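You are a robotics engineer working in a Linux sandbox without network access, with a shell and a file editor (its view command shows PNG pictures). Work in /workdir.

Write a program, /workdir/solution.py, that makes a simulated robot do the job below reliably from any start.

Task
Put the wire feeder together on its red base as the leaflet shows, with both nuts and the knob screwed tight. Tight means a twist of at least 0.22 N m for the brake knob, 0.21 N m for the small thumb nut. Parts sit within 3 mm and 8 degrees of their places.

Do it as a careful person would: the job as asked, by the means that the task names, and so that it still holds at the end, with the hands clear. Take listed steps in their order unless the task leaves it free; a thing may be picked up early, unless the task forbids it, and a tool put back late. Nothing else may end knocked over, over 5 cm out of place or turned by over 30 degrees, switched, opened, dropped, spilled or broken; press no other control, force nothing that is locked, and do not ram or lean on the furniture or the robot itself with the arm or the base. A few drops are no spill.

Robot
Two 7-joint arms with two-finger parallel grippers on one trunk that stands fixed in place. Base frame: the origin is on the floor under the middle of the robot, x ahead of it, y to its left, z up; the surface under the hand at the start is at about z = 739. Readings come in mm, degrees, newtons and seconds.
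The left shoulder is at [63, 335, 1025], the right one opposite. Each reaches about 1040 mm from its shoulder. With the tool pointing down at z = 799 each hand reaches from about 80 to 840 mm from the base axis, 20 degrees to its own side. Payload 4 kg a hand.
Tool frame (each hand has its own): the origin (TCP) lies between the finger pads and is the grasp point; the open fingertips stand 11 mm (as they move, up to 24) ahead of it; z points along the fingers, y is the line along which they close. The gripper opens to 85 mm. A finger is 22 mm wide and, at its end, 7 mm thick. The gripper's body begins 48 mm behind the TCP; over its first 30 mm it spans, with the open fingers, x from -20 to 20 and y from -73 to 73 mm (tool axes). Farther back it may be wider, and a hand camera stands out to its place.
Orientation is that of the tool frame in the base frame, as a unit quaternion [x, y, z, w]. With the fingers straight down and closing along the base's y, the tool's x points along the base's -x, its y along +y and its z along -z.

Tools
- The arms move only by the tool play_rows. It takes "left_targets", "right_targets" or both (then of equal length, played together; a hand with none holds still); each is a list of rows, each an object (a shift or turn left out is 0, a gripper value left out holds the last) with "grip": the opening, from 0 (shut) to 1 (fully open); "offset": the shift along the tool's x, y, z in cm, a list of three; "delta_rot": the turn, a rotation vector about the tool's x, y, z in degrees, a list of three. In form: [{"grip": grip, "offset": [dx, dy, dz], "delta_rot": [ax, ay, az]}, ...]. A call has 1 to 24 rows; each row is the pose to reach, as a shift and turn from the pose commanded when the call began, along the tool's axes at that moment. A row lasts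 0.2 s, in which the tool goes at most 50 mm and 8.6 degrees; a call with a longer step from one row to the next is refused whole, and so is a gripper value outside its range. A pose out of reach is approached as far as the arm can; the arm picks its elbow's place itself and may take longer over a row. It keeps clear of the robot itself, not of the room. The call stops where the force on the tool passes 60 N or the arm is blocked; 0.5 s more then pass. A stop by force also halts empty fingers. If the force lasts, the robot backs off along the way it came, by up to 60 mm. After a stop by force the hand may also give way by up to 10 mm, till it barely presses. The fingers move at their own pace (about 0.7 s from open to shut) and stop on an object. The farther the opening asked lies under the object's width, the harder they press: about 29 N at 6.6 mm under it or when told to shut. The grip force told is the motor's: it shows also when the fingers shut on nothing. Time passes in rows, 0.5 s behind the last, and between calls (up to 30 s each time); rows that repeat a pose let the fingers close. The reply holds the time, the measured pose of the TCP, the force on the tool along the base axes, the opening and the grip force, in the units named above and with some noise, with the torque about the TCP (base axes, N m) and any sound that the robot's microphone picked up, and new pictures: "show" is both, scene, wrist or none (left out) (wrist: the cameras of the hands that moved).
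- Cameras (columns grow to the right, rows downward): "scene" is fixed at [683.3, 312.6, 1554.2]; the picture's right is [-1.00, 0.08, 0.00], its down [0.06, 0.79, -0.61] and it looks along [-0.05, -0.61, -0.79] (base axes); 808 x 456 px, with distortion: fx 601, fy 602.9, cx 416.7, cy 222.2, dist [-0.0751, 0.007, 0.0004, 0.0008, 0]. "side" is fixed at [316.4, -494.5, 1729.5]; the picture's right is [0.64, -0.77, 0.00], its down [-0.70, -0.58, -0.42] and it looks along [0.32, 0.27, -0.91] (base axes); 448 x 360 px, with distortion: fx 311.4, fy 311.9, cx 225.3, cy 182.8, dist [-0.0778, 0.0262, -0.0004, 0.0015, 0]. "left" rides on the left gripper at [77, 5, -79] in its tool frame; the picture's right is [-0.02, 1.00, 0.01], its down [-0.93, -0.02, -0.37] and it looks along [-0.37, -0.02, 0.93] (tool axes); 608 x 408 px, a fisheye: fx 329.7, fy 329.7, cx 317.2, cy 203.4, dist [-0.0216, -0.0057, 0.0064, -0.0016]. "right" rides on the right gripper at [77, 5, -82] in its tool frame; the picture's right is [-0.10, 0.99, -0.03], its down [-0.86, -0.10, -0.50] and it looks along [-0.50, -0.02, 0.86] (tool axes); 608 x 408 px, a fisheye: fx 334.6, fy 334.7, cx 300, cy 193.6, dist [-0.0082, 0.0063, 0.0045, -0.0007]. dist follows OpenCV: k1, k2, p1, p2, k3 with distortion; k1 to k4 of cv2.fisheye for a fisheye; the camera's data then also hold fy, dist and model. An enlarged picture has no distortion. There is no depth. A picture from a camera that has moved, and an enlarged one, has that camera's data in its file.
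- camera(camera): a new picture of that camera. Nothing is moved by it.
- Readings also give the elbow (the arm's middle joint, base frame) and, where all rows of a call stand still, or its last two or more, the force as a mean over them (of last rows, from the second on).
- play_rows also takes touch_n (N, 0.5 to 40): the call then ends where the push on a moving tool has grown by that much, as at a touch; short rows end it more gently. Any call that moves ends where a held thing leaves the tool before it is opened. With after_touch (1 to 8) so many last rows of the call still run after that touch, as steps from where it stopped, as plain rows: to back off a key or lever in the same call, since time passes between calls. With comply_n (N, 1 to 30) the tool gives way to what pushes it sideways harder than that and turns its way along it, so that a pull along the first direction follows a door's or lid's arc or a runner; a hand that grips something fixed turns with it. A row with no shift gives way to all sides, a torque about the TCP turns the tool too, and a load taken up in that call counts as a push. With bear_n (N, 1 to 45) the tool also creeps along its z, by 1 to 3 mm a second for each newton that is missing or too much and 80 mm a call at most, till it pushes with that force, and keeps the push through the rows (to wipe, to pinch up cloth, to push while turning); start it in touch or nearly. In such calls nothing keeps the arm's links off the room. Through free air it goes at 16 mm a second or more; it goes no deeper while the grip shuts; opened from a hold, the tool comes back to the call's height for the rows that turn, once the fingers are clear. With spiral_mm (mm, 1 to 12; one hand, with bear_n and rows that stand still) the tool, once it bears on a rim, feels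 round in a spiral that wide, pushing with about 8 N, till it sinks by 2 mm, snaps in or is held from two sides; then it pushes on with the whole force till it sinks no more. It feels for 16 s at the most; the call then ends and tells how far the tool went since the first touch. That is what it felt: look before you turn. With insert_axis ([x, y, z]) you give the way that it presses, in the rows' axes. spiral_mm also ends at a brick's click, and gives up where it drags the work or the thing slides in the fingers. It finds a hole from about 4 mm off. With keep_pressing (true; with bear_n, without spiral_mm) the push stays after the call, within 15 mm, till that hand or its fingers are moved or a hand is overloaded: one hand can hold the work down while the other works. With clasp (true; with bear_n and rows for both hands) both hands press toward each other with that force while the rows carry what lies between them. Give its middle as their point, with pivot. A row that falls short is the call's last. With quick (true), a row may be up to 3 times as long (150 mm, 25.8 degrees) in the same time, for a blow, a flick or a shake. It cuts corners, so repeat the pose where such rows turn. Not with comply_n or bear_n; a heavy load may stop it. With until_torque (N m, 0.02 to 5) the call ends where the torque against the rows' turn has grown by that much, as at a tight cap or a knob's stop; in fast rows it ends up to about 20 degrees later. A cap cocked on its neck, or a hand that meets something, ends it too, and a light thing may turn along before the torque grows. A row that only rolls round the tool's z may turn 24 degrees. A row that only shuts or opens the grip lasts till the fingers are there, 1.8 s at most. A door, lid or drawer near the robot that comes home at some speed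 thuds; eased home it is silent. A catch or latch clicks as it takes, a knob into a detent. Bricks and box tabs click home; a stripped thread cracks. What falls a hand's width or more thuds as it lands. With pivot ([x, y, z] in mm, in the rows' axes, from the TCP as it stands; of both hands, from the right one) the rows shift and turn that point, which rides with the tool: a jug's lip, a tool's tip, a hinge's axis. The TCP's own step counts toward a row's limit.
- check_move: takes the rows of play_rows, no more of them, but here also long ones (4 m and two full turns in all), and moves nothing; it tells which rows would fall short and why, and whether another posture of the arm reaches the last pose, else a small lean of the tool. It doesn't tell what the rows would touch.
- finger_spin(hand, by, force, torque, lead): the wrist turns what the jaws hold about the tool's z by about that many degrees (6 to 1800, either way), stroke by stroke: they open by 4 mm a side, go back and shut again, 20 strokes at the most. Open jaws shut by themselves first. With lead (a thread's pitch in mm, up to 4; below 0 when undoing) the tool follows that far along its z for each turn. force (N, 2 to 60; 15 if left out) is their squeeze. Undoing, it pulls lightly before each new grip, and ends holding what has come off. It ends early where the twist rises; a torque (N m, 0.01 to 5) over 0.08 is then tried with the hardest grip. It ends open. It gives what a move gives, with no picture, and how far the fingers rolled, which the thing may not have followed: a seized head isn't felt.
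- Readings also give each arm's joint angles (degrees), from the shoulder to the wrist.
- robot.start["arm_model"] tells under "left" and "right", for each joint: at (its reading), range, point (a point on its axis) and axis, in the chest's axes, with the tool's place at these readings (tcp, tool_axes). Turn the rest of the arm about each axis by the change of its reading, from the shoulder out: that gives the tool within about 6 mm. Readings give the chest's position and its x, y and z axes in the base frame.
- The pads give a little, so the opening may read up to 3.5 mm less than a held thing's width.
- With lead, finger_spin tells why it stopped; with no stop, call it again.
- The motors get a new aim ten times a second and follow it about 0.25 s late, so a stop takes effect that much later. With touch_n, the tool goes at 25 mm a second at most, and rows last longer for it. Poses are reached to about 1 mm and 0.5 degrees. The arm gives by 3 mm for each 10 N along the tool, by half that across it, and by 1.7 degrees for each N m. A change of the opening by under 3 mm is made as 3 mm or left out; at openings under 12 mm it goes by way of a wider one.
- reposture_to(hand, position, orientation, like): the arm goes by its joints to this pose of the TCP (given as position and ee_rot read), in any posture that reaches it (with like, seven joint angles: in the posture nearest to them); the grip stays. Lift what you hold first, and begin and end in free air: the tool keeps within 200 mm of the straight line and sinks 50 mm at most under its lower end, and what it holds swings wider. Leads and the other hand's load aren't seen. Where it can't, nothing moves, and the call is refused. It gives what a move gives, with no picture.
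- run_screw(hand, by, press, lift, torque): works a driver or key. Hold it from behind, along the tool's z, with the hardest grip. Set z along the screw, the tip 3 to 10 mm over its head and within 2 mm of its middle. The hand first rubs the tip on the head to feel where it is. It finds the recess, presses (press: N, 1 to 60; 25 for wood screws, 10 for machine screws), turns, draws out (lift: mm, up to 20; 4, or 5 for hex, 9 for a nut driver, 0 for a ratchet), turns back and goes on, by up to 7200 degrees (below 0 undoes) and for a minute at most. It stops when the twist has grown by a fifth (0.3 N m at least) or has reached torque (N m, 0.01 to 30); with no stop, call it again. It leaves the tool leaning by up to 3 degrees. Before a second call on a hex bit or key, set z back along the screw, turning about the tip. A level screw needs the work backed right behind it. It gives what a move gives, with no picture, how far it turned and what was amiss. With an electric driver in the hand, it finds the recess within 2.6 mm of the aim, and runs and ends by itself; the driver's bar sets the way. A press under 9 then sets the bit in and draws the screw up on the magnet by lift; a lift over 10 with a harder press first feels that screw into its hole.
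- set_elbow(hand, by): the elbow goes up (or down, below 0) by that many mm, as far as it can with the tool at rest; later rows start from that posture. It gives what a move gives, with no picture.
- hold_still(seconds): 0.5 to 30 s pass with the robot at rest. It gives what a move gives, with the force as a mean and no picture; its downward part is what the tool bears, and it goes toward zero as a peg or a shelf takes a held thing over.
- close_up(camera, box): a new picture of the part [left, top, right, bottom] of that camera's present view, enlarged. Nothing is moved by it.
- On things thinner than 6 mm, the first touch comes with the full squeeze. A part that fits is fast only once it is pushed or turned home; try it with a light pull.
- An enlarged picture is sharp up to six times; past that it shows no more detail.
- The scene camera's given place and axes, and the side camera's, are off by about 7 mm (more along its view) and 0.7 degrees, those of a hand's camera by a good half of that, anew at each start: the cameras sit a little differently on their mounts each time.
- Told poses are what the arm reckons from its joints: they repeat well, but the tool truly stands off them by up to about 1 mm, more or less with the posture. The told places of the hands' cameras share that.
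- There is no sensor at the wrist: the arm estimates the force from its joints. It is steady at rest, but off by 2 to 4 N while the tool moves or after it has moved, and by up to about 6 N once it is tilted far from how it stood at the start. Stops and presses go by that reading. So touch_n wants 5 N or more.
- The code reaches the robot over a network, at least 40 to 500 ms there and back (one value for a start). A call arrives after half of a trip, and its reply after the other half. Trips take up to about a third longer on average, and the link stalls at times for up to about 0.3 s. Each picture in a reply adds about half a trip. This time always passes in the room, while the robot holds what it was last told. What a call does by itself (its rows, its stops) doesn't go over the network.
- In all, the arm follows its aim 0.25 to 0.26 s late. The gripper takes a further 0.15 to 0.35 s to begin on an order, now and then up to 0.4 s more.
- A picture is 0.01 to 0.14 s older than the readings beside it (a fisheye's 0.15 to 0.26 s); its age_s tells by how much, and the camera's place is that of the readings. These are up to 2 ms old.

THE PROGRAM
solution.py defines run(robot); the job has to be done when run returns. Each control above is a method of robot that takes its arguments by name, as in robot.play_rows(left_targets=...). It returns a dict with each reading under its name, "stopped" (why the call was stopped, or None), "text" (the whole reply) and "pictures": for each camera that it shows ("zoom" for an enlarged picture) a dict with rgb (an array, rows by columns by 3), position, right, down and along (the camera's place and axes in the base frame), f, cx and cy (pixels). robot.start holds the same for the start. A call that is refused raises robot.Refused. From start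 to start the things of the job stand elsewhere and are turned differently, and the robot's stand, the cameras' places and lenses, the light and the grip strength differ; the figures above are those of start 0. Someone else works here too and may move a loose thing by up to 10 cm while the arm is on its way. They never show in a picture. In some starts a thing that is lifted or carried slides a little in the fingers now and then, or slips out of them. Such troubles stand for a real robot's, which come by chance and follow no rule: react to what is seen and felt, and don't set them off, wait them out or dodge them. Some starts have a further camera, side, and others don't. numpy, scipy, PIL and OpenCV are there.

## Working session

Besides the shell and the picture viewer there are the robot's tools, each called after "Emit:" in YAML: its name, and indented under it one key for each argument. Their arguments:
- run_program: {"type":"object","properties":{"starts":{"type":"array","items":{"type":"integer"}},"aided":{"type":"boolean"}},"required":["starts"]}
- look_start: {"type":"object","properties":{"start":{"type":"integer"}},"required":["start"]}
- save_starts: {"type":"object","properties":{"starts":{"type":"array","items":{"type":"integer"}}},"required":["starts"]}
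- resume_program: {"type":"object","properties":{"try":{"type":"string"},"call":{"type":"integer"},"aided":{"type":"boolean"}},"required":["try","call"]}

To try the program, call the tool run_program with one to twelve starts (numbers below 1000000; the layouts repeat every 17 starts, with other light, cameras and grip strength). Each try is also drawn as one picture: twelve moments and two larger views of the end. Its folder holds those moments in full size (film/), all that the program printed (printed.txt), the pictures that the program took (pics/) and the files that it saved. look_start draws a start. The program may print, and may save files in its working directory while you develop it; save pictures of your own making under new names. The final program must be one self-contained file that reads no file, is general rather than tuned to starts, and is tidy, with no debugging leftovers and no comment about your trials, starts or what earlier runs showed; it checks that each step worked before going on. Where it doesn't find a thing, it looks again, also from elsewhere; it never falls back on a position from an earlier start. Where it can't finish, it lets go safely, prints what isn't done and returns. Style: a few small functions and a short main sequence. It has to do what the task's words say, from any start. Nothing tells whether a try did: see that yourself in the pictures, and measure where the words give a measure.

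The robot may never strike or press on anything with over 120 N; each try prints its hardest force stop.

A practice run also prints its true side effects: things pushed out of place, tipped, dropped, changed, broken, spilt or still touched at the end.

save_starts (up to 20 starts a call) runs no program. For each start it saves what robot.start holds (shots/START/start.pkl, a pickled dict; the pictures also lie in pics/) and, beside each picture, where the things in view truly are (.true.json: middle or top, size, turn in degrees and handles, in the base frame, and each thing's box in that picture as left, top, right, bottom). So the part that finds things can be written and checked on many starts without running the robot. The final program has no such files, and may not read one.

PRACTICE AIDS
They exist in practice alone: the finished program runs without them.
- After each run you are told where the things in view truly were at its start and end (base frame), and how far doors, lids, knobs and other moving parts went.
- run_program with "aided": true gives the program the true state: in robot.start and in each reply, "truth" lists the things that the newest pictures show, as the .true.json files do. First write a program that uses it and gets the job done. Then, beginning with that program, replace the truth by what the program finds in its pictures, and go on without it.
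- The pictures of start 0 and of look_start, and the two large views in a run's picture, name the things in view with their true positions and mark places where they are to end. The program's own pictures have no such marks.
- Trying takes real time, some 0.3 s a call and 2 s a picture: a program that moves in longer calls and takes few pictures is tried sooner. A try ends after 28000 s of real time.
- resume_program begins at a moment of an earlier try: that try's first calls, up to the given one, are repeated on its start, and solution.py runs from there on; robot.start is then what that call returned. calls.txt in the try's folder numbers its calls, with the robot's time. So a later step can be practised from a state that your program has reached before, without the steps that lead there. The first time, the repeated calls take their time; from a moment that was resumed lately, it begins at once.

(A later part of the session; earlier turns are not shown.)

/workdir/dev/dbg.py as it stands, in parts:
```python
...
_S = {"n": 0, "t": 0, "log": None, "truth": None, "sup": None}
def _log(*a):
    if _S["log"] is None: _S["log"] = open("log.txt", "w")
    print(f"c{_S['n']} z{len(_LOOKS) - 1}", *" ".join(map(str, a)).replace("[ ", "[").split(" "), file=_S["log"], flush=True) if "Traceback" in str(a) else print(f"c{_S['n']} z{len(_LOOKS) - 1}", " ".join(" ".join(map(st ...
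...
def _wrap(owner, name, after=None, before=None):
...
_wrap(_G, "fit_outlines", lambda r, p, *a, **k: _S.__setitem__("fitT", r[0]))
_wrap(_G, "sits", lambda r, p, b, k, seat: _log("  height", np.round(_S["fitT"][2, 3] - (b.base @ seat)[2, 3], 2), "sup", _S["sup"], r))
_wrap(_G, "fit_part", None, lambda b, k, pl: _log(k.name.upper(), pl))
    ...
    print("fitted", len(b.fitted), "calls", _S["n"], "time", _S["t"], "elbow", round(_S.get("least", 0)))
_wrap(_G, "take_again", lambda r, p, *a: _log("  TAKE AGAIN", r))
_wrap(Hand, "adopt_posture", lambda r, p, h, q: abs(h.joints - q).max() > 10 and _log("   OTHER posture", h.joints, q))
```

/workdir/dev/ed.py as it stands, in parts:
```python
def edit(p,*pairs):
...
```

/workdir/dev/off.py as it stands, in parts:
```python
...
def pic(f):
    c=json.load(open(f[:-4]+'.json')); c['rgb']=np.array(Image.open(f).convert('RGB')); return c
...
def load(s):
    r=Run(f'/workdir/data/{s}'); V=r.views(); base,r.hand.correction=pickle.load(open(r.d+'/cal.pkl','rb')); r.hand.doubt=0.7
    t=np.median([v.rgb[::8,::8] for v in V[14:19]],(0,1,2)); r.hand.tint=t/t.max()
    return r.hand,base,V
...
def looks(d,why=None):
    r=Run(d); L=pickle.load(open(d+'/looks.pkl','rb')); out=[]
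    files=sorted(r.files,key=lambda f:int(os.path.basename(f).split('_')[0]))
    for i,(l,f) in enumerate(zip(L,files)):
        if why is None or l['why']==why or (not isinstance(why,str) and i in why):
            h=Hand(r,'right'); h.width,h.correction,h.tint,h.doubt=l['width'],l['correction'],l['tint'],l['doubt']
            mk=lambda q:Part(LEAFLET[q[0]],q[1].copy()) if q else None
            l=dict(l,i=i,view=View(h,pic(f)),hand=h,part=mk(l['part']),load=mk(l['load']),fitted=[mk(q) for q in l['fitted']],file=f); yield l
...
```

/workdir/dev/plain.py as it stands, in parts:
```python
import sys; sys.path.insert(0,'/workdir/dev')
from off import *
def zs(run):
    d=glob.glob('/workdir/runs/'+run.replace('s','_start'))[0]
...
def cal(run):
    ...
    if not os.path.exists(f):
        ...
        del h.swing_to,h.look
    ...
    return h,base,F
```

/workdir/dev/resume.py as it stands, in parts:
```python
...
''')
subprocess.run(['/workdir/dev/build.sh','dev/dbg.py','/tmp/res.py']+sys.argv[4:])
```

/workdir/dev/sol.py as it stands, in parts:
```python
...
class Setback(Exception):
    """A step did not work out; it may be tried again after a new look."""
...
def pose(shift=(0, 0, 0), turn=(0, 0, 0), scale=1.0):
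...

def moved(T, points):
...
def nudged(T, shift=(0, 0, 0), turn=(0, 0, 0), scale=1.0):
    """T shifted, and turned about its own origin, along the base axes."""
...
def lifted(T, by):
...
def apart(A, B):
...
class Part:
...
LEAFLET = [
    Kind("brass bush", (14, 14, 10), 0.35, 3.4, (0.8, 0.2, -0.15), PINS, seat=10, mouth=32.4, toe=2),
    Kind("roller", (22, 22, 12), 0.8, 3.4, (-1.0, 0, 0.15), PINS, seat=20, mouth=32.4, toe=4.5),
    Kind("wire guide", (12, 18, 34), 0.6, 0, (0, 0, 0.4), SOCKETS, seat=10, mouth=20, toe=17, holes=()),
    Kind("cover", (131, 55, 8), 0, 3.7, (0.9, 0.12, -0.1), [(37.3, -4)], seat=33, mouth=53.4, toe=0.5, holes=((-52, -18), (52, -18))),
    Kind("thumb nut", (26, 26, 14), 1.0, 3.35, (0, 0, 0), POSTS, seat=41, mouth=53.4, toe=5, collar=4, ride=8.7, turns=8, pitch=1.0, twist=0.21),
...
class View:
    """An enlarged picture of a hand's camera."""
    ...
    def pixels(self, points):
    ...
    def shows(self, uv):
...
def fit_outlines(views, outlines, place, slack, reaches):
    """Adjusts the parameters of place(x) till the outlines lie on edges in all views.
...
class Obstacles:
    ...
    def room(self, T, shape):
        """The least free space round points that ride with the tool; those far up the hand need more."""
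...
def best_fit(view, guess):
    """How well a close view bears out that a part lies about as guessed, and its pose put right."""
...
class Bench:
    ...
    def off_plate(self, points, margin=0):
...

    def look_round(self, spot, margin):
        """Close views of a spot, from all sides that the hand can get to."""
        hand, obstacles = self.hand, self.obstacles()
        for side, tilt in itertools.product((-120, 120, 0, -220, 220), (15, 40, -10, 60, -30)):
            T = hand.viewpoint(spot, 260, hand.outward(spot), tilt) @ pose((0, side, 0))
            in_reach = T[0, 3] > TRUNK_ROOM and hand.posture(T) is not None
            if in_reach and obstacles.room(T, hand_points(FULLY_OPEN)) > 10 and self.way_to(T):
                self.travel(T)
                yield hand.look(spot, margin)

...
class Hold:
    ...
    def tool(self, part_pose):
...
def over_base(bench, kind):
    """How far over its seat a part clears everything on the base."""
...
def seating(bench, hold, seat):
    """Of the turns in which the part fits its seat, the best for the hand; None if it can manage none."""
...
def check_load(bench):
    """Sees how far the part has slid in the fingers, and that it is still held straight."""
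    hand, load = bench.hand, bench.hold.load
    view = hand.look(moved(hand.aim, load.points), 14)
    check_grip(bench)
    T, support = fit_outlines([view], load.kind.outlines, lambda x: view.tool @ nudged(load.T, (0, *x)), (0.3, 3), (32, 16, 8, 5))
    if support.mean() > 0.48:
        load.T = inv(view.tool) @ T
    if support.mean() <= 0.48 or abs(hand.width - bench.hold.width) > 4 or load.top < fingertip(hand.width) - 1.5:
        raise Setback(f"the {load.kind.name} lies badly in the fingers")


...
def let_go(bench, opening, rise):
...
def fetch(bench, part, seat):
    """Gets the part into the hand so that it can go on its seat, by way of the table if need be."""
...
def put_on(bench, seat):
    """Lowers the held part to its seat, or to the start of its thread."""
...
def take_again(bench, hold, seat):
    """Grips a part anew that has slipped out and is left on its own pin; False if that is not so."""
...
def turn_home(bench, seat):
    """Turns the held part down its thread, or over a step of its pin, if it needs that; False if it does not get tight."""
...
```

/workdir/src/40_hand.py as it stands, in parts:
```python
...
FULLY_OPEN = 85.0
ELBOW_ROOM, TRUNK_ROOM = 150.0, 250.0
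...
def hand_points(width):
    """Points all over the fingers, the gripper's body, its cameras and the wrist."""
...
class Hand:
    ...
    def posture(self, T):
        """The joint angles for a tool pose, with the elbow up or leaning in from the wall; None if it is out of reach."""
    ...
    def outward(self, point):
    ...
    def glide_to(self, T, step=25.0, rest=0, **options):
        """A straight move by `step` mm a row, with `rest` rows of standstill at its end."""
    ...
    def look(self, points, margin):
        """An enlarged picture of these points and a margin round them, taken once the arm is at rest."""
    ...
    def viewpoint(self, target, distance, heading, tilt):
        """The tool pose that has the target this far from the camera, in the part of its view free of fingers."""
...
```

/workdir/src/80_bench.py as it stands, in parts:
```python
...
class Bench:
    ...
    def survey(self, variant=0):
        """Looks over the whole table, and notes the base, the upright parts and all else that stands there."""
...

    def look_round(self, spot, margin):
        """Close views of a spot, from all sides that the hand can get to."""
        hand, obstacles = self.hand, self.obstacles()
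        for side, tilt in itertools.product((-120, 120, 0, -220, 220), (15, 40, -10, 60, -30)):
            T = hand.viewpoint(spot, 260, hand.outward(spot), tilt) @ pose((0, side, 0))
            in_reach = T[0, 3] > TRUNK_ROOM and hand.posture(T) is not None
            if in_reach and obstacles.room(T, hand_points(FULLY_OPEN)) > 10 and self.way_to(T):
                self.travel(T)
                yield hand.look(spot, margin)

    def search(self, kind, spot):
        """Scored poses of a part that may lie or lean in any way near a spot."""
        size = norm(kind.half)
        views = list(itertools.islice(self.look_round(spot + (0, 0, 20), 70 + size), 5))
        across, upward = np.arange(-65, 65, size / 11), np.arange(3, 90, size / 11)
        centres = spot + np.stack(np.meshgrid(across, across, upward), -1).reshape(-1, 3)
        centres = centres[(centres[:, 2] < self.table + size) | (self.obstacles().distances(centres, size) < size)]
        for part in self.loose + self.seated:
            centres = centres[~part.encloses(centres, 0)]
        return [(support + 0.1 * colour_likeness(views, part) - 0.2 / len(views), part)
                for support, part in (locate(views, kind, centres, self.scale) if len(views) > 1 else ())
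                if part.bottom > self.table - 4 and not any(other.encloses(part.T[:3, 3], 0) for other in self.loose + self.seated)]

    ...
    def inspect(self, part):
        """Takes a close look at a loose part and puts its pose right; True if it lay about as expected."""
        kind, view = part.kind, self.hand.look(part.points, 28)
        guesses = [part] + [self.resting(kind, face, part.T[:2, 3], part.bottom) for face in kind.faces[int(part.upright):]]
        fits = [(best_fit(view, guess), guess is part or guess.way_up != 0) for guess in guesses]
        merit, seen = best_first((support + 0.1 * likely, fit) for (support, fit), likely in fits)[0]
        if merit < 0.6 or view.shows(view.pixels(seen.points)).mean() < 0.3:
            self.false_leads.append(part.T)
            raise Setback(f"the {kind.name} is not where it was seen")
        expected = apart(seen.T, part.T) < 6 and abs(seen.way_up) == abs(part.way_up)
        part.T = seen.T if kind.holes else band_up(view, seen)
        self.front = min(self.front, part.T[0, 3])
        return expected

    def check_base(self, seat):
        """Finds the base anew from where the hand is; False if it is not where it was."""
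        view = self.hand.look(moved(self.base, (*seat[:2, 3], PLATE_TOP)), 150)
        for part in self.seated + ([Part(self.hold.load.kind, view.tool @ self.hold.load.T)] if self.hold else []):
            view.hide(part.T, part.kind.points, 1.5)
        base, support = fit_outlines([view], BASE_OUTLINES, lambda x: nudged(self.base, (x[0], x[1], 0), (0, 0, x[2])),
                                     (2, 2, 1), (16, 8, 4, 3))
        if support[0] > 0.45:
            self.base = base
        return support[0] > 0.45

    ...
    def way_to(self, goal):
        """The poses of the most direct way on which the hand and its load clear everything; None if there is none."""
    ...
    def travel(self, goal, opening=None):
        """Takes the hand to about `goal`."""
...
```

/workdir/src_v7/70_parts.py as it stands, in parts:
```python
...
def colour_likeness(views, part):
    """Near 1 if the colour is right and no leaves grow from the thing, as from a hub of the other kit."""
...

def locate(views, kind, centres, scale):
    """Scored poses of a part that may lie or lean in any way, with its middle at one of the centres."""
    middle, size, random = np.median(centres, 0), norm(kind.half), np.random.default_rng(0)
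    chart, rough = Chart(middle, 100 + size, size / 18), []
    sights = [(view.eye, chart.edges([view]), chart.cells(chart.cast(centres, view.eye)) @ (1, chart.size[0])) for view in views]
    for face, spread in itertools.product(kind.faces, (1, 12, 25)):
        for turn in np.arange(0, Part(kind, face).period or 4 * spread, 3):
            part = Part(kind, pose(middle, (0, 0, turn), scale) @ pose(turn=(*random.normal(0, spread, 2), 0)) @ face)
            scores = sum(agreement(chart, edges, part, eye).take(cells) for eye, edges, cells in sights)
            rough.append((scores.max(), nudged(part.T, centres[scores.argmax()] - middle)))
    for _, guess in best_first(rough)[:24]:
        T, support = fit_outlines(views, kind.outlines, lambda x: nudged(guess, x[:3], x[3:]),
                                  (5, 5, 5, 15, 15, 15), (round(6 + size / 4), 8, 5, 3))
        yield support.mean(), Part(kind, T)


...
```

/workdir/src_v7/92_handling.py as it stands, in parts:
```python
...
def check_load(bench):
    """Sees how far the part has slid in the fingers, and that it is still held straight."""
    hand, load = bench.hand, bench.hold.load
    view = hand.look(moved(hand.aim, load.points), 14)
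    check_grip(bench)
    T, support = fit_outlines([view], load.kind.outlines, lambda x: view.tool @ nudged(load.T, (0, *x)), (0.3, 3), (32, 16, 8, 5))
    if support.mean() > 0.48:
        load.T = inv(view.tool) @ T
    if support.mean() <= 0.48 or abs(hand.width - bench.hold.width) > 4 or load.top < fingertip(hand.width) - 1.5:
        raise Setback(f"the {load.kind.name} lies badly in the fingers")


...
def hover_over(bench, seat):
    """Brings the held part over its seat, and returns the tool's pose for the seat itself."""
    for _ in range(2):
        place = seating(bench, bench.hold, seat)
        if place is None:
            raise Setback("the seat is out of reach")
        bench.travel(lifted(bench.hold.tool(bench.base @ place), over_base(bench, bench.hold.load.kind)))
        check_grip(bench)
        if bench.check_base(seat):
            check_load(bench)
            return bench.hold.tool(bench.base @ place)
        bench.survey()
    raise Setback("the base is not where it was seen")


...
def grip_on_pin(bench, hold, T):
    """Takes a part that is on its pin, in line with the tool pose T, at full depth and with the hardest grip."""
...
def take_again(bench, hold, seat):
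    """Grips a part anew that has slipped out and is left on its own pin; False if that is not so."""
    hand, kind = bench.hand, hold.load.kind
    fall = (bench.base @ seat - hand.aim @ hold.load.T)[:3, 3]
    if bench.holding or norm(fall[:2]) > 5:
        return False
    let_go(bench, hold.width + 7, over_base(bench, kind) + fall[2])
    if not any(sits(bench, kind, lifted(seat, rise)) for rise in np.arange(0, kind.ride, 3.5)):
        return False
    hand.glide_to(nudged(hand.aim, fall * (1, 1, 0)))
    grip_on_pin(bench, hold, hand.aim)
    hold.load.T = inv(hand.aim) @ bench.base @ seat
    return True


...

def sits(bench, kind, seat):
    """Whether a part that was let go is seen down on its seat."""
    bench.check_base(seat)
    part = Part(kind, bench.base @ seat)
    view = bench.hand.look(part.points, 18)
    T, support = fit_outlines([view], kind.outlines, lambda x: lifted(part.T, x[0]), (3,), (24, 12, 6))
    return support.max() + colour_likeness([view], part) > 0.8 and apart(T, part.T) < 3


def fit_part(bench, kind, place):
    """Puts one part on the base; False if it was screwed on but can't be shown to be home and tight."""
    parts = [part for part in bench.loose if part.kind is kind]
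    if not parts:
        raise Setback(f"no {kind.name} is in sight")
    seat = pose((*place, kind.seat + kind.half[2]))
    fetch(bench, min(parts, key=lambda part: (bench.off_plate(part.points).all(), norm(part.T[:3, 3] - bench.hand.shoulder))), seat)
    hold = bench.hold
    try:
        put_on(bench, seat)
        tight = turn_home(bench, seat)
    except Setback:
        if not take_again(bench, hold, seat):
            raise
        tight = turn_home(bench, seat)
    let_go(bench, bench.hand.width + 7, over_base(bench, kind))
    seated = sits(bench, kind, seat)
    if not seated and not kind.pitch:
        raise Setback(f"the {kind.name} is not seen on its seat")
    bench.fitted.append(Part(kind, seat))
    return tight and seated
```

```bash
cd /workdir && python3 - <<'E'
import sys; sys.path.insert(0,'dev')
from ed import edit
edit('src/70_parts.py',('def locate(views, kind, centres, scale):','''def borne_out(views, part):
    """Whether the views show a part in this pose; a single view is asked only for its height."""
    free = np.array([len(views) > 1] * 2 + [True])
    T, support = fit_outlines(views, part.kind.outlines, lambda x: nudged(part.T, x * free), (1, 1, 3), (24, 12, 6))
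    return support.max() + colour_likeness(views, part) > 0.8 and abs(T - part.T).max() < 3


def locate(views, kind, centres, scale):'''))
E
dev/build.sh; cat dev/build.sh
cat > dev/t_sits.py <<'E'
import sys; sys.path.insert(0,'/workdir/dev')
from plain import *
steps=[(k,p) for k in LEAFLET for p in k.places]
seat=lambda k,p:pose((*p,k.seat+k.half[2]))
def test(V,part):
    V=[v for v in V if v.shows(v.pixels(part.points)).mean()>0.8][:4]
    if len(V)<3: return None
    T,s=fit_outlines(V,part.kind.outlines,lambda x:nudged(part.T,x),(1,1,3),(12,6,3))
    return f"{part.kind.name.split()[-1]} d{(T-part.T)[:3,3].round(1)} s{s} c{colour_likeness(V,part):.2f}"
for run,a,n in (('059s145',146,17),('059s141',117,12)):
    h,base,F=cal(run); h.width=85
    for b in range(a,a+15,5): print(run,b,test([View(h,pic(f)) for f in F[b:b+5]],Part(steps[n][0],base@seat(*steps[n]))))
for f in sorted(glob.glob('runs/0[345]*/looks.pkl')):
    d=f[:-10]; L=pickle.load(open(f,'rb')); G={}
    for i,l in enumerate(L):
        if l['why']=='look_round' and l.get('spot') is not None and (abs(moved(inv(l['base']),l['spot'])[:2])<(137,45)).all(): G.setdefault((len(l['fitted']),*l['spot'].round(-1)),[]).append(i)
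    for (n,*_),g in G.items():
        LL=list(looks(d,g[:5])); V=[l['view'] for l in LL]
        for m,t in ((n-1,'POS'),(n,'neg')):
            r=m>=0 and test(V,Part(steps[m][0],LL[0]['base']@seat(*steps[m])))
            if r: print(t,d[5:].replace('_start','s'),g[0],r)
E
python3 dev/t_sits.py | sort -k1,1 -k4,4
```

```text
#!/bin/sh
# usage: build.sh [extra files appended after src]
cd /workdir; cat src/*.py > dev/sol.py; cat src/*.py "$@" > solution.py
059s141 117 cover d[ 0.3 -1.4  0.2] s[0.95 0.77 0.86] c0.57
059s141 122 cover d[ 0.6 -0.3  1.3] s[0.56 0.46 0.5 ] c0.75
059s141 127 cover d[1.  0.5 1.4] s[0.92 0.77 0.79] c0.63
059s145 156 None
059s145 151 ring d[ 6.7 -1.3 -6.4] s[0.72 0.87] c1.00
059s145 146 ring d[-0.1 -0.1  0.2] s[0.9  0.68] c1.00
POS 035s30 72 bush d[ 0.7 -0.  -0.6] s[0.86 0.63] c0.98
POS 035s31 138 bush d[0.7 0.8 0.3] s[0.67 0.73] c1.00
POS 035s31 143 bush d[ 0.2 -0.1 -1. ] s[0.9  0.65] c0.93
POS 035s31 91 bush d[-0.1  0.7  0.2] s[0.85 0.71] c1.00
POS 035s42 44 bush d[ 0.3  0.1 -0.2] s[0.87 0.69] c0.89
POS 035s42 49 bush d[ 0.1  0.3 -0.5] s[0.84 0.66] c1.00
POS 035s46 120 bush d[ 0.2 -0.8 -0.2] s[0.77 0.68] c0.91
POS 035s46 60 bush d[-0.3 -0.2 -0.2] s[0.82 0.68] c0.93
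POS 035s46 94 bush d[ 0.1 -0.9 -0.4] s[0.79 0.77] c0.87
POS 036s44 65 bush d[0.3 0.2 0.1] s[0.9  0.71] c0.97
POS 042s40 58 bush d[0.6 0.1 0.5] s[0.85 0.65] c0.93
POS 043s50 57 bush d[ 0.4 -0.6  0.5] s[0.93 0.59] c0.95
POS 043s50 62 bush d[ 0.5 -0.5  0.4] s[0.88 0.63] c0.97
POS 047s114 83 bush d[-0.2 -0.3 -0. ] s[0.88 0.65] c0.71
POS 035s42 247 cover d[-0.3  0.1 -0.3] s[0.88 0.66 0.67] c1.00
POS 048s106 291 cover d[ 0.4 -0.1  0.5] s[0.94 0.64 0.59] c0.68
POS 044s47 117 guide d[-0.6  0.2  0.4] s[0.75] c0.99
POS 035s42 301 nut d[-0.2 -0.3 -0.9] s[0.89 0.88] c0.88
POS 035s42 306 nut d[-0.1 -0.6 -0.8] s[0.86 0.77] c0.99
POS 048s106 335 nut d[-0.2 -0.2  0.1] s[0.88 0.87] c0.82
POS 048s111 227 ring d[-0.6 -0.4 -0.1] s[0.8  0.51] c0.93
POS 058s106 176 ring d[-0.5  0.4  0.3] s[0.76 0.53] c1.00
POS 058s106 181 ring d[-0.5  0.7 -0.1] s[0.77 0.5 ] c1.00
POS 035s31 173 roller d[-0.1  0.1 -0.1] s[0.87 0.75] c1.00
POS 040s48 110 roller d[-0.2 -0.4  1.2] s[0.96 0.75] c1.00
POS 040s48 115 roller d[-0.  -0.4  1.1] s[0.99 0.71] c0.99
POS 044s46 119 roller d[-0.1 -0.4  0. ] s[0.96 0.75] c0.99
POS 048s106 181 roller d[0.1 0.1 0.2] s[0.99 0.74] c0.96
POS 048s106 73 roller d[0.2 0.2 0.2] s[0.93 0.76] c0.97
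POS 048s114 87 roller d[ 0.2 -0.3  0.3] s[0.94 0.8 ] c0.97
neg 035s30 72 bush d[ 0.7 -0.5 -0.2] s[0.14 0.51] c0.02
neg 035s31 91 bush d[-0.7  3.   5. ] s[0.25 0.5 ] c0.00
neg 035s42 44 bush d[ 0.  -0.4  0.3] s[0.16 0.59] c0.03
neg 035s42 49 bush d[-0.6  0.1  0.1] s[0.11 0.55] c0.00
neg 035s46 60 bush d[-0.2 -0.5 -1.2] s[0.16 0.6 ] c0.00
neg 035s46 94 bush d[0.1 1.8 3.2] s[0.18 0.61] c0.00
neg 036s44 65 bush d[ 0.1 -0.4  1.3] s[0.35 0.54] c0.23
neg 042s40 58 bush d[ 0.1 -0.1  1.1] s[0.13 0.49] c0.18
neg 043s50 57 bush d[ 0.1 -0.1  0.3] s[0.86 0.72] c0.97
neg 043s50 62 bush d[0.3 0.1 0.7] s[0.87 0.58] c0.92
neg 047s114 34 bush d[-0.3 -0.6  0.9] s[0.12 0.51] c0.02
neg 047s114 83 bush d[-0.5 -0.5  0.7] s[0.2  0.61] c0.07
neg 047s114 88 bush d[-1.2 -0.9  2.5] s[0.29 0.47] c0.02
neg 044s47 117 cover d[-0.2 -0.4  4.7] s[0.48 0.52 0.42] c0.63
neg 035s42 134 guide d[-0.2 -1.8  0.4] s[0.33] c0.00
neg 044s46 119 guide d[-0.6  0.9  2.4] s[0.29] c0.06
neg 032s26 333 nut d[-0.3  1.2 -1.8] s[0.16 0.58] c0.00
neg 035s42 242 nut d[ 0.2 -0.2 -3.1] s[0.25 0.61] c0.00
neg 035s42 247 nut d[ 1.4  0.4 -0.4] s[0.22 0.45] c0.00
neg 035s42 311 nut d[ 1.1  0.3 -1.8] s[0.16 0.47] c0.00
neg 048s106 291 nut d[-0.2  1.3 -0.9] s[0.16 0.56] c0.00
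neg 048s106 345 nut d[ 1.7 -0.3  1.6] s[0.18 0.45] c0.00
neg 035s31 143 roller d[ 0.6 -1.4  3.2] s[0.25 0.35] c0.00
neg 035s31 173 roller d[-0.6 -0.  -0.8] s[0.25 0.41] c0.00
neg 040s48 110 roller d[-2.1 -0.   2.8] s[0.18 0.49] c0.00
neg 040s48 115 roller d[ 0.9 -1.9  3.1] s[0.17 0.42] c0.00
neg 048s106 181 roller d[-1.4  0.6  2.9] s[0.15 0.32] c0.00
neg 048s106 73 roller d[-0.4  1.6  2.1] s[0.24 0.47] c0.00
neg 048s114 87 roller d[-1.8  0.5  3.6] s[0.22 0.29] c0.00
neg 048s111 227 spool d[1.7 0.2 5. ] s[0.31 0.5 ] c0.00
neg 058s106 176 spool d[ 0.4 -2.4  3.5] s[0.28 0.5 ] c0.00
neg 058s106 181 spool d[-0.4  6.6 -5.4] s[0.29 0.49] c0.00
```

```bash
cd /workdir && python3 - <<'E'
import sys; sys.path.insert(0,'dev')
from ed import edit
edit('src/70_parts.py',(('def borne_out(','def locate('),'''def at_its_height(view, part):
    """Whether one view from above bears out the height of a part whose place is known."""
    T, support = fit_outlines([view], part.kind.outlines, lambda x: lifted(part.T, x[0]), (3,), (24, 12, 6))
    return support.max() + colour_likeness([view], part) > 0.8 and apart(T, part.T) < 3


def in_its_place(views, part):
    """Whether views from several sides bear out the place of a part."""
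    T, support = fit_outlines(views, part.kind.outlines, lambda x: nudged(part.T, x), (1, 1, 3), (12, 6, 3))
    return len(views) > 1 and support[0] > 0.55 and apart(T, part.T) < 3


'''))
edit('src/80_bench.py',(('    def look_round(','        across, upward'),'''    def look_round(self, spot, kind):
        """Close views of a spot where a part may be, from all sides that the hand can get to."""
        hand, obstacles, views = self.hand, self.obstacles(), []
        for side, tilt in itertools.product((-120, 120, 0, -220, 220), (15, 40, -10, 60, -30)):
            T = hand.viewpoint(spot, 260, hand.outward(spot), tilt) @ pose((0, side, 0))
            wanted = len(views) < 5 and T[0, 3] > TRUNK_ROOM and hand.posture(T) is not None
            if wanted and obstacles.room(T, hand_points(FULLY_OPEN)) > 10 and self.way_to(T):
                self.travel(T)
                views.append(hand.look(spot, 70 + norm(kind.half)))
        return views

    def search(self, kind, spot):
        """Scored poses of a part that may lie or lean in any way near a spot."""
        size, views = norm(kind.half), self.look_round(spot + (0, 0, 20), kind)
'''),
('''        if support[0] > 0.45:
            self.base = base
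        return support[0] > 0.45''','''        if found := support[0] > 0.3:
            self.base = base
        return found'''))
edit('src/92_handling.py',(('def sits(','def fit_part('),'''def sits(bench, kind, seat, ride):
    """Whether a part that was let go is seen on its seat, or up to `ride` over it; in doubt it is viewed from all round."""
    bench.check_base(seat)
    parts = [Part(kind, bench.base @ lifted(seat, rise)) for rise in np.arange(0, ride + 0.1, 3.5)]
    view = bench.hand.look(parts[0].points, 18)
    if any(at_its_height(view, part) for part in parts):
        return True
    views = bench.look_round(parts[0].T[:3, 3], kind)
    return any(in_its_place(views, part) for part in parts)


'''),
('''    if not any(sits(bench, kind, lifted(seat, rise)) for rise in np.arange(0, kind.ride, 3.5)):
        return False
    hand.glide_to(nudged(hand.aim, fall * (1, 1, 0)))
    grip_on_pin(bench, hold, hand.aim)
''','''    above = nudged(hand.aim, fall * (1, 1, 0))
    if not sits(bench, kind, seat, kind.ride):
        return False
    bench.travel(above)
    hand.glide_to(above)
    grip_on_pin(bench, hold, above)
'''),
('seated = sits(bench, kind, seat)','seated = sits(bench, kind, seat, 0 if kind.pitch else kind.ride)'),
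('''    for _ in range(2):
        place = seating(''','''    for just_surveyed in (False, True):
        place = seating('''),
('''        if bench.check_base(seat):
            check_load(bench)
            return bench.hold.tool(bench.base @ place)
        bench.survey()
    raise Setback("the base is not where it was seen")
''','''        if bench.check_base(seat) or just_surveyed:
            break
        bench.survey()
    check_load(bench)
    return bench.hold.tool(bench.base @ place)
'''))
E
dev/build.sh; for r in 042_start82 043_start60 047_start113 057_start130 040_start37 042_start36; do grep -H "load d" runs/$r/log.txt | grep -E "sup \[0\.[56][0-9]?\]" | cut -c6-100; done;  for r in 040_start37 041_start54 041_start75 042_start40 042_start82 043_start51 044_start47 047_start113 047_start114; do python3 - $r <<'E'
import sys,re,numpy as np
for l in open(f'runs/{sys.argv[1]}/log.txt'):
    m=re.search(r'inspect.*sup \[([^\]]*)\]',l)
    if m and np.mean([float(x) for x in m.group(1).split()])<0.67: print(sys.argv[1],l.strip())
E
done
```

```text
042_start82/log.txt:c328 z73 load d [0. -0.13 -0.25] [-0. -0. 0.] sup [0.64] w -0.1 None
042_start82/log.txt:c349 z78 load d [0. -0.84 0.21] [-0. -0. 0.] sup [0.56] w 0.1 None
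043_start60/log.txt:c524 z121 load d [0. -0.15 1.29] [0. -0. 0.] sup [0.61] w 0.1 None
043_start60/log.txt:c545 z126 load d [-0. -0.93 -0.43] [0. -0. -0.] sup [0.58] w 0.1 None
047_start113/log.txt:c382 z81 load d [0. 0.28 -0.88] [0. 0. 0.] sup [0.6] w -0.2 None
057_start130/log.txt:c392 z81 load d [-0. 0.32 -0.35] [-0. 0. 0.] sup [0.61] w -0.1 None
040_start37/log.txt:c425 z94 load d [0. 0.07 1.17] [0. -0. -0.] sup [0.68] w -0.1 None
042_start36/log.txt:c364 z88 load d [0. -0.26 -0.74] [-0. -0. 0.] sup [0.62] w 0.0 None
042_start36/log.txt:c385 z93 load d [-0. -0.88 -0.37] [-0. -0. -0.] sup [0.67] w 0.1 None
040_start37 c451 z98 inspect [599.83 80.19] moved [0.95 0.19] up 1 sup [0.55] True
041_start54 c530 z116 inspect [799.46 -35.77] moved [0.36 1.33] up 1 sup [0.76 0.78 0.41] True
041_start75 c586 z138 inspect [752.53 -363.98] moved [-0.72 0.62] up 1 sup [0.45 0.9 0.38] True
042_start40 c520 z108 inspect [727.12 -44.36] moved [0.07 -0.71] up 1 sup [0.63 0.38 0.94] True
042_start82 c340 z76 inspect [737.97 -391.14] moved [0.97 -0.14] up 1 sup [0.63] True
043_start51 c378 z82 inspect [733.64 -345.56] moved [0.04 -0.61] up 1 sup [0.67 0.62 0.62] True
044_start47 c683 z153 inspect [574.34 -326.79] moved [-2.06 0.7] up 1 sup [0.55 0.86 0.38] True
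044_start47 c736 z168 inspect [575.71 -327.8] moved [-2.88 -0.32] up 1 sup [0.59 0.54 0.54] True
047_start113 c722 z115 inspect [762.19 22.82] moved [0.19 -0.18] up 1 sup [0.79 0.54] True
047_start114 c1108 z229 inspect [797.91 -453.02] moved [-0.09 -0.02] up 1 sup [0.75 0.47] True
```

```bash
cd /workdir && python3 dev/t_ov.py 4 0.72 042s82:78 043s60:126 057s130:81 040s37:98 041s75:138 042s40:108 042s82:76 043s51:82
```

```text
(no output)
```

View /workdir/view/a.png

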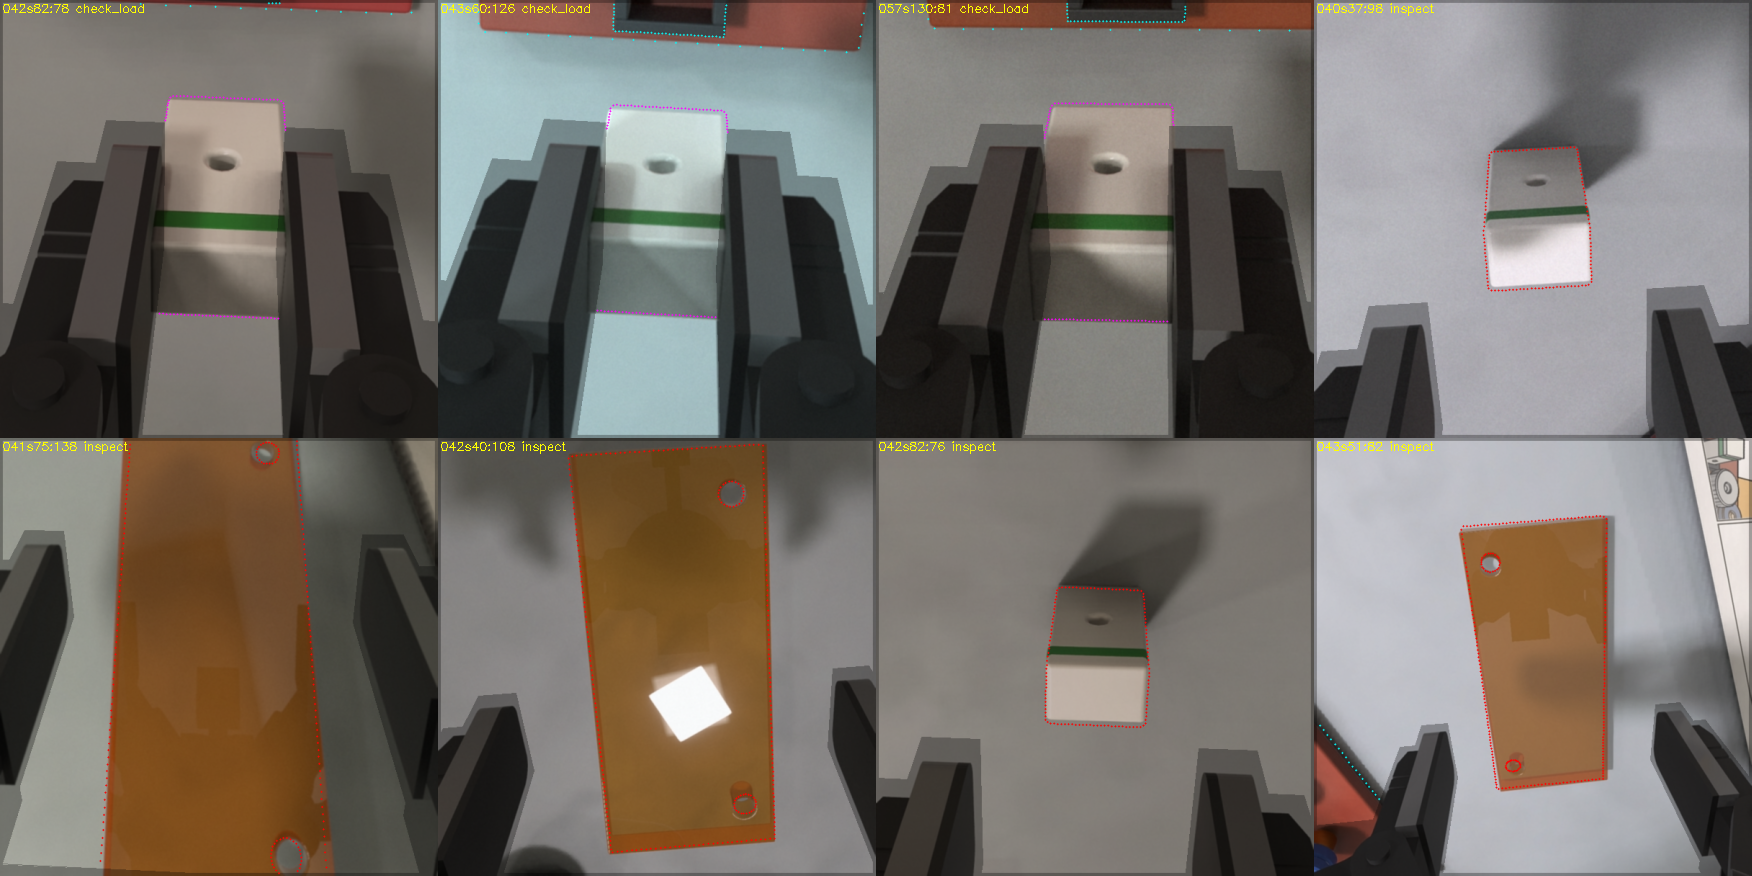

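```bash
cd /workdir && grep -H "SETBACK.*lies badly" runs/0[345]*/log.txt | cut -c6-170 | sed 's/_start/s/; s/\/log.txt//; s/SETBACK the//; s/lies badly in the fingers//' | awk '{n=split($0,a,"["); print $1,$2,$3,$4,"["a[n]}' | head -40; cat > /tmp/t.py <<'E'
import sys,re; sys.path.insert(0,'/workdir/dev')
from plain import *
for f in sorted(glob.glob('runs/0[345]*/log.txt')):
    d=f[:-8]
    for l in open(f):
        if 'SETBACK' in l and 'not where it was seen' in l and 'base' not in l:
            z=int(l.split()[1][1:])
            for q in looks(d,[z]):
                if q['why']=='inspect':
                    s,p=best_fit(q['view'],q['part']); print(d[5:].replace('_start','s'),z,p.kind.name.split()[-1],p.way_up,round(s,2),round(colour_likeness([q['view']],p),2),end=' | ')
E
python3 /tmp/t.py
```

```text
036s58:c422 z95 wire guide [0.56]
048s106:c1765 z418 spool [0.99 [0.28 0.01]
048s111:c1462 z275 brake knob [0.61 0.22]
048s111:c1528 z292 brake knob [0.6 0.22]
048s111:c1593 z309 brake knob [0.55 0.17]
048s111:c1655 z325 brake knob [0.65 0.27]
048s111:c1717 z341 brake knob [0.65 0.22]
048s111:c1782 z358 brake knob [0.62 0.29]
048s111:c1847 z375 brake knob [0.62 0.22]
048s111:c1912 z392 brake knob [0.57 0.2]
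048s111:c1977 z409 brake knob [0.58 0.2]
032s25 39 bush 1 0.01 0.0 | 032s25 243 nut 0 0.57 0.0 | 032s25 282 nut 1 0.03 1.0 | 032s26 210 guide 1 0.17 0.0 | 035s31 378 nut 1 0.4 1.0 | 035s42 181 cover 1 0.41 1.0 | 035s42 222 nut 1 0.33 0.98 | 036s44 19 bush 1 0.12 0.0 | 036s58 66 roller 1 0.01 0.0 | 040s37 29 bush 1 0.23 0.0 | 040s48 60 roller 1 0.01 0.0 | 040s48 76 roller 1 0.01 0.0 | 040s48 148 roller 1 0.23 0.0 | 040s48 193 roller 1 0.01 0.0 | 040s48 213 roller 1 0.07 0.01 | 040s48 234 roller 1 0.01 0.0 | 040s48 255 roller 1 0.01 0.0 | 042s36 34 bush 1 0.03 0.0 | 042s71 29 bush 1 0.01 0.0 | 043s52 29 bush 1 0.11 0.0 | 043s59 100 spool 1 0.09 0.91 | 046s102 24 bush 1 0.05 0.0 | 046s110 85 nut 1 0.01 1.0 | 047s115 120 spool 1 0.14 0.93 | 057s133 24 bush 1 0.02 0.0 | 
```

```bash
cd /workdir && python3 - <<'E'
import sys; sys.path.insert(0,'dev')
from ed import edit
edit('src/80_bench.py',('if merit < 0.6 or','if merit < 0.55 or'))
edit('src/92_handling.py',('''    if support.mean() > 0.48:
        load.T = inv(view.tool) @ T
    if support.mean() <= 0.48 or abs''','''    if straight := support.mean() > (0.48 if load.kind.holes else 0.3):
        load.T = inv(view.tool) @ T
    if not straight or abs'''))
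edit('dev/dbg.py',('lambda r, p, b, k, seat: _log("  height"','lambda r, p, b, k, seat, ride: _log("  height"'),
('_wrap(_G, "take_again"','_wrap(_G, "in_its_place", lambda r, p, V, q: _log("  ALL ROUND", len(V), (_S["fitT"] - q.T)[:3, 3], _S["sup"], r))\n_wrap(_G, "take_again"'))
E
dev/build.sh; cat > /tmp/t.py <<'E'
import sys,re; sys.path.insert(0,'/workdir/dev')
from plain import *
f0=sol.fit_outlines; S=[]
def g(*a):
    r=f0(*a); S.append(r[1]); return r
sol.fit_outlines=g
for s in sys.argv[1:]:
    f=f'data/cal059s{s}.pkl'
    if os.path.exists(f): os.remove(f)
    cal('059s'+s); print(s,'flip',S[-3].sum().round(1),S[-2].sum().round(1),'cal',S[-1].mean().round(2),S[-1][:3])
E
python3 /tmp/t.py 119 120 121 122 123 141 & python3 /tmp/t.py 142 143 144 145 146 150; wait; cat dev/slip.py dev/resume.py; for d in runs/059*; do echo $d; sort $d/printed.txt | uniq -c; done
```

```text
119 flip 1.8 4.3 cal 0.91 [0.96 0.58 0.91]
120 flip 4.2 1.2 cal 0.9 [0.86 0.92 0.9 ]
121 flip 1.8 4.0 cal 0.9 [0.94 0.75 0.62]
122 flip 1.6 5.2 cal 0.89 [0.91 0.7  0.61]
123 flip 1.3 4.0 cal 0.88 [0.87 0.49 0.87]
141 flip 1.9 5.4 cal 0.9 [0.93 0.55 0.91]
142 flip 5.2 2.1 cal 0.89 [0.9  0.73 0.94]
143 flip 1.4 4.0 cal 0.87 [0.92 0.48 0.85]
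144 flip 1.4 4.3 cal 0.89 [0.94 0.52 0.89]
145 flip 1.7 4.2 cal 0.9 [0.93 0.51 0.9 ]
146 flip 5.2 1.4 cal 0.9 [0.93 0.94 1.  ]
150 flip 1.5 5.0 cal 0.88 [0.89 0.73 0.51]


# ---- development only: lets parts go over their pins, to practise take_again
_lv = Hand.level_to; _slipped = set()
def _level_to(h, z, **k):
    b = _S["bench"]; n = len(b.fitted)
    if k.get("step") == 1.2 and n not in _slipped and n not in (2, 3, 4, 7, 8, 9, 14, 18):
        _slipped.add(n); kind = b.hold.load.kind; mode = (n + int(b.base[0, 3] / 7)) % 3
        by = (0, -min(12, h.aim[2, 3] - z - 14) * (not kind.pitch), 12)[mode]
        _log("SLIP", kind.name, round(by))
        _lv(h, h.aim[2, 3] + by, step=1.21, rest=2, touch_n=7)
        h.grip(h.width + 8); h.grip(0)
        if abs(h.width - b.hold.width) < 4:
            h.grip(h.width + 8); _lv(h, h.aim[2, 3] + 22, step=5); h.grip(0)
        return
    return _lv(h, z, **k)
Hand.level_to = _level_to
_gp = grip_on_pin; _count = {}
def grip_on_pin(bench, hold, T):
    n = len(bench.fitted); _count[n] = _count.get(n, 0) + 1
    if (n, _count[n]) in ((14, 9), (18, 29)):
        _log("LOST GRIP"); bench.hand.glide_to(lifted(T, 14), step=4); bench.hand.grip(0); check_width(bench)
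    _gp(bench, hold, T)
# resume.py RUN CALL [n parts] [extra files] -> solution.py that goes on from the saved state
import sys,glob,pickle,base64,zlib,subprocess,numpy as np
d=glob.glob('/workdir/runs/'+sys.argv[1])[0]; S=pickle.load(open(f'{d}/state{sys.argv[2]}.pkl','rb'))
S['hand']['lens']=dict(S['hand']['lens'],rgb=np.zeros_like(S['hand']['lens']['rgb']))
open('/tmp/res.py','w').write(f'''
import base64, zlib
_STATE = _pk.loads(zlib.decompress(base64.b64decode("{base64.b64encode(zlib.compress(pickle.dumps(S))).decode()}")))
def _restore(robot):
    _S["n"] = {sys.argv[2]}
    hand = Hand.__new__(Hand); hand.__dict__.update(_STATE.pop("hand")); hand.robot = robot
    b = Bench(hand); b.__dict__.update(_STATE)
    b.loose, b.fitted = ([Part(LEAFLET[i], T) for i, T in L] for L in (b.loose, b.fitted))
    b.clutter = cv2.resize(np.float32(b.clutter), (867, 867)); b.chart = Chart((*WORK_MIDDLE, b.table + 8), WORK_REACH, 1.5)
    return b
def _run(robot):
    b = _restore(robot)
    for kind, place in [(k, p) for k in LEAFLET for p in k.places][len(b.fitted):][:{sys.argv[3] if len(sys.argv)>3 else 99}]:
        print(persist(b, kind, place))
    withdraw(b)
''')
subprocess.run(['/workdir/dev/build.sh','dev/dbg.py','/tmp/res.py']+sys.argv[4:])
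runs/059_start119
      1 The feeder is put together and tight.
runs/059_start120
      1 The feeder is put together and tight.
runs/059_start121
      1 Setback: the arm was stopped: stopped (right hand): the held thing left the tool; the commanded pose is now the measured one.
      1 The feeder is put together and tight.
runs/059_start122
      1 Setback: the arm was stopped: stopped (right hand): the held thing left the tool; the commanded pose is now the measured one.
      1 Setback: the brass bush is not where it was seen.
      1 Setback: the roller is not in the fingers.
      1 The feeder is put together and tight.
runs/059_start123
      1 Setback: the fingers did not get hold of the brass bush.
      1 The feeder is put together and tight.
runs/059_start141
      1 Setback: the brass bush is not where it was seen.
      3 Setback: the cover is not seen on its seat.
      1 The feeder is put together and tight.
runs/059_start142
      1 Setback: the thumb nut is not where it was seen.
      1 The feeder is put together and tight.
runs/059_start143
      1 Giving up: the wire guide could not be fitted.
      1 Not done: wire guide, cover, thumb nut, thumb nut, cork ring, spool, pressure ring, brake knob
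     10 Setback: the base is not where it was seen.
      1 Setback: the brass bush is not where it was seen.
runs/059_start144
      1 Setback: the spool is not where it was seen.
      1 The feeder is put together and tight.
runs/059_start145
      1 Giving up: the pressure ring could not be fitted.
      1 Not done: pressure ring, brake knob
      1 Setback: the fingers did not get hold of the brass bush.
      9 Setback: the hand cannot get at the pressure ring.
      1 Setback: the pressure ring is not seen on its seat.
runs/059_start146
      1 Setback: there is no free way for the hand.
      1 The feeder is put together and tight.
runs/059_start150
      1 Setback: there is no free way for the hand.
      1 The feeder is put together and tight.
```

```bash
cd /workdir && python3 - <<'E'
import sys; sys.path.insert(0,'dev')
from ed import edit
edit('src/92_handling.py',(('def fit_part(',None),'''def mount(bench, part, seat):
    """Takes a loose part to its seat; False if it was screwed on but can't be shown to be home and tight."""
    fetch(bench, part, seat)
    kind, hold = part.kind, bench.hold
    try:
        put_on(bench, seat)
        tight = turn_home(bench, seat)
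    except Setback:
        if not take_again(bench, hold, seat):
            raise
        tight = turn_home(bench, seat)
    let_go(bench, bench.hand.width + 7, over_base(bench, kind))
    seated = sits(bench, kind, seat, 0 if kind.pitch else kind.ride)
    if not seated and not kind.pitch:
        raise Setback(f"the {kind.name} is not seen on its seat")
    return tight and seated


def fit_part(bench, kind, place):
    """Fills one place on the base, unless a part is found to lie there already; False if it may not be tight."""
    parts = [part for part in bench.loose if part.kind is kind]
    if not parts:
        raise Setback(f"no {kind.name} is in sight")
    part = min(parts, key=lambda part: (bench.off_plate(part.points).all(), norm(part.T[:3, 3] - bench.hand.shoulder)))
    seat = pose((*place, kind.seat + kind.half[2]))
    if done := not kind.pitch and apart(part.T, bench.base @ seat) < 3:
        bench.loose.remove(part)
    else:
        done = mount(bench, part, seat)
    bench.fitted.append(Part(kind, seat))
    return done


'''))
E
grep -n "def apart" -A3 src/10_geometry.py; cat > /tmp/force.py <<'E'

_aih = at_its_height
def at_its_height(view, part):
    _log("  first view", _aih(view, part)); return False
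E
dev/build.sh dev/dbg.py dev/slip.py /tmp/force.py; python3 -m pyflakes dev/sol.py 2>&1 | head; python3 -c "import ast;ast.parse(open('solution.py').read())"
```

```text
51:def apart(A, B):
52-    return norm(A[:3, 3] - B[:3, 3])
53-
54-
python3.13: No module named pyflakes
```

Emit:
run_program:
  starts: [143,145]
  aided: true

```text
start 143: the program ran to its end; ended at 3398 s after 1939 calls; force stops 0; side effects: none; picture: runs/061_start143/film.png
truly, at the start (base frame, mm): feeder base middle [665.0, -55.0, 778.0], turned -72.0 degrees; cork brake ring middle [647.0, -253.0, 746.0], turned -174.0 degrees; feed spool middle [569.0, -107.0, 756.0], turned 140.0 degrees; wide pressure ring middle [640.0, 262.0, 746.0], turned -8.0 degrees; brass bush middle [437.0, 45.0, 746.0], turned -177.0 degrees; grooved roller middle [526.0, 212.0, 747.0], turned 59.0 degrees; brass bush middle [484.0, -168.0, 746.0], turned -48.0 degrees; grooved roller middle [518.0, -257.0, 747.0], turned 88.0 degrees; brass bush middle [589.0, -279.0, 746.0], turned 131.0 degrees; grooved roller middle [465.0, -128.0, 747.0], turned -173.0 degrees; brass bush middle [734.0, -207.0, 746.0], turned -73.0 degrees; grooved roller middle [893.0, -354.0, 747.0], turned -17.0 degrees; brass bush middle [764.0, -98.0, 746.0], turned -29.0 degrees; grooved roller middle [738.0, 240.0, 747.0], turned -143.0 degrees; wire guide middle [689.0, 208.0, 758.0], turned -120.0 degrees; wire guide middle [551.0, -10.0, 758.0], turned -121.0 degrees
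truly, at the end (base frame, mm): feeder base middle [665.0, -55.0, 778.0], turned -72.0 degrees; cork brake ring middle [635.0, 38.0, 756.0], turned -164.0 degrees; feed spool middle [635.0, 37.0, 776.0], turned -175.0 degrees; wide pressure ring middle [635.0, 37.0, 796.0], turned 35.0 degrees; brass bush middle [689.0, -88.0, 756.0], turned 156.0 degrees; grooved roller middle [689.0, -88.0, 768.0], turned -47.0 degrees; brass bush middle [676.0, -49.0, 756.0], turned 21.0 degrees; grooved roller middle [660.0, -76.0, 768.0], turned 157.0 degrees; brass bush middle [660.0, -76.0, 756.0], turned -167.0 degrees; grooved roller middle [676.0, -49.0, 768.0], turned 174.0 degrees; brass bush middle [673.0, -115.0, 756.0], turned 50.0 degrees; grooved roller middle [673.0, -115.0, 768.0], turned 89.0 degrees; brass bush middle [702.0, -127.0, 756.0], turned -25.0 degrees; grooved roller middle [702.0, -127.0, 768.0], turned 169.0 degrees; wire guide middle [704.0, -174.0, 769.0], turned 108.0 degrees; wire guide middle [651.0, -10.0, 769.0], turned -72.0 degrees
Setback: the roller is not where it was seen.
The feeder is put together and tight.
fitted 19 calls 1939 time 3397.9 elbow 129

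start 145: the program ran to its end; ended at 4753 s after 2353 calls; force stops 0; side effects: none; picture: runs/061_start145/film.png
truly, at the start (base frame, mm): feeder base middle [624.0, -157.0, 769.0], turned -110.0 degrees; cork brake ring middle [770.0, 198.0, 737.0], turned 9.0 degrees; feed spool middle [495.0, 183.0, 748.0], turned -151.0 degrees; wide pressure ring middle [600.0, -421.0, 737.0], turned 39.0 degrees; brass bush middle [634.0, 140.0, 738.0], turned 26.0 degrees; grooved roller middle [690.0, 196.0, 739.0], turned 176.0 degrees; brass bush middle [796.0, -299.0, 738.0], turned -90.0 degrees; grooved roller middle [460.0, -396.0, 739.0], turned -104.0 degrees; brass bush middle [723.0, -371.0, 738.0], turned 15.0 degrees; grooved roller middle [769.0, -127.0, 739.0], turned 52.0 degrees; brass bush middle [788.0, -167.0, 738.0], turned 21.0 degrees; grooved roller middle [458.0, -282.0, 739.0], turned -70.0 degrees; brass bush middle [598.0, -377.0, 738.0], turned -148.0 degrees; grooved roller middle [672.0, -373.0, 739.0], turned 143.0 degrees; wire guide middle [463.0, 35.0, 750.0], turned -76.0 degrees; wire guide middle [574.0, 41.0, 750.0], turned 30.0 degrees
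truly, at the end (base frame, mm): feeder base middle [624.0, -156.0, 769.0], turned -111.0 degrees; cork brake ring middle [657.0, -69.0, 747.0], turned -11.0 degrees; feed spool middle [658.0, -68.0, 766.0], turned -179.0 degrees; wide pressure ring middle [658.0, -68.0, 786.0], turned 164.0 degrees; brass bush middle [593.0, -206.0, 748.0], turned -10.0 degrees; grooved roller middle [607.0, -233.0, 759.0], turned 108.0 degrees; brass bush middle [621.0, -195.0, 748.0], turned -104.0 degrees; grooved roller middle [607.0, -168.0, 759.0], turned -20.0 degrees; brass bush middle [606.0, -169.0, 748.0], turned 40.0 degrees; grooved roller middle [592.0, -205.0, 759.0], turned 90.0 degrees; brass bush middle [607.0, -232.0, 748.0], turned 26.0 degrees; grooved roller middle [635.0, -158.0, 759.0], turned -67.0 degrees; brass bush middle [635.0, -158.0, 748.0], turned -73.0 degrees; grooved roller middle [621.0, -195.0, 759.0], turned -127.0 degrees; wire guide middle [640.0, -113.0, 760.0], turned -111.0 degrees; wire guide middle [580.0, -269.0, 760.0], turned 69.0 degrees
Setback: the roller is not where it was seen.
Setback: the arm was stopped: stopped (right hand): the held thing left the tool; the commanded pose is now the measured one.
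Setback: the cover has slipped out of the fingers.
Setback: the arm was stopped: stopped (right hand): the held thing left the tool; the commanded pose is now the measured one.
Setback: the arm was stopped: stopped (right hand): the held thing left the tool; the commanded pose is now the measured one.
Setback: the arm was stopped: stopped (right hand): the held thing left the tool; the commanded pose is now the measured one.
Setback: the pressure ring is not in the fingers.
The feeder is put together and tight.
fitted 19 calls 2353 time 4752.7 elbow 157
```

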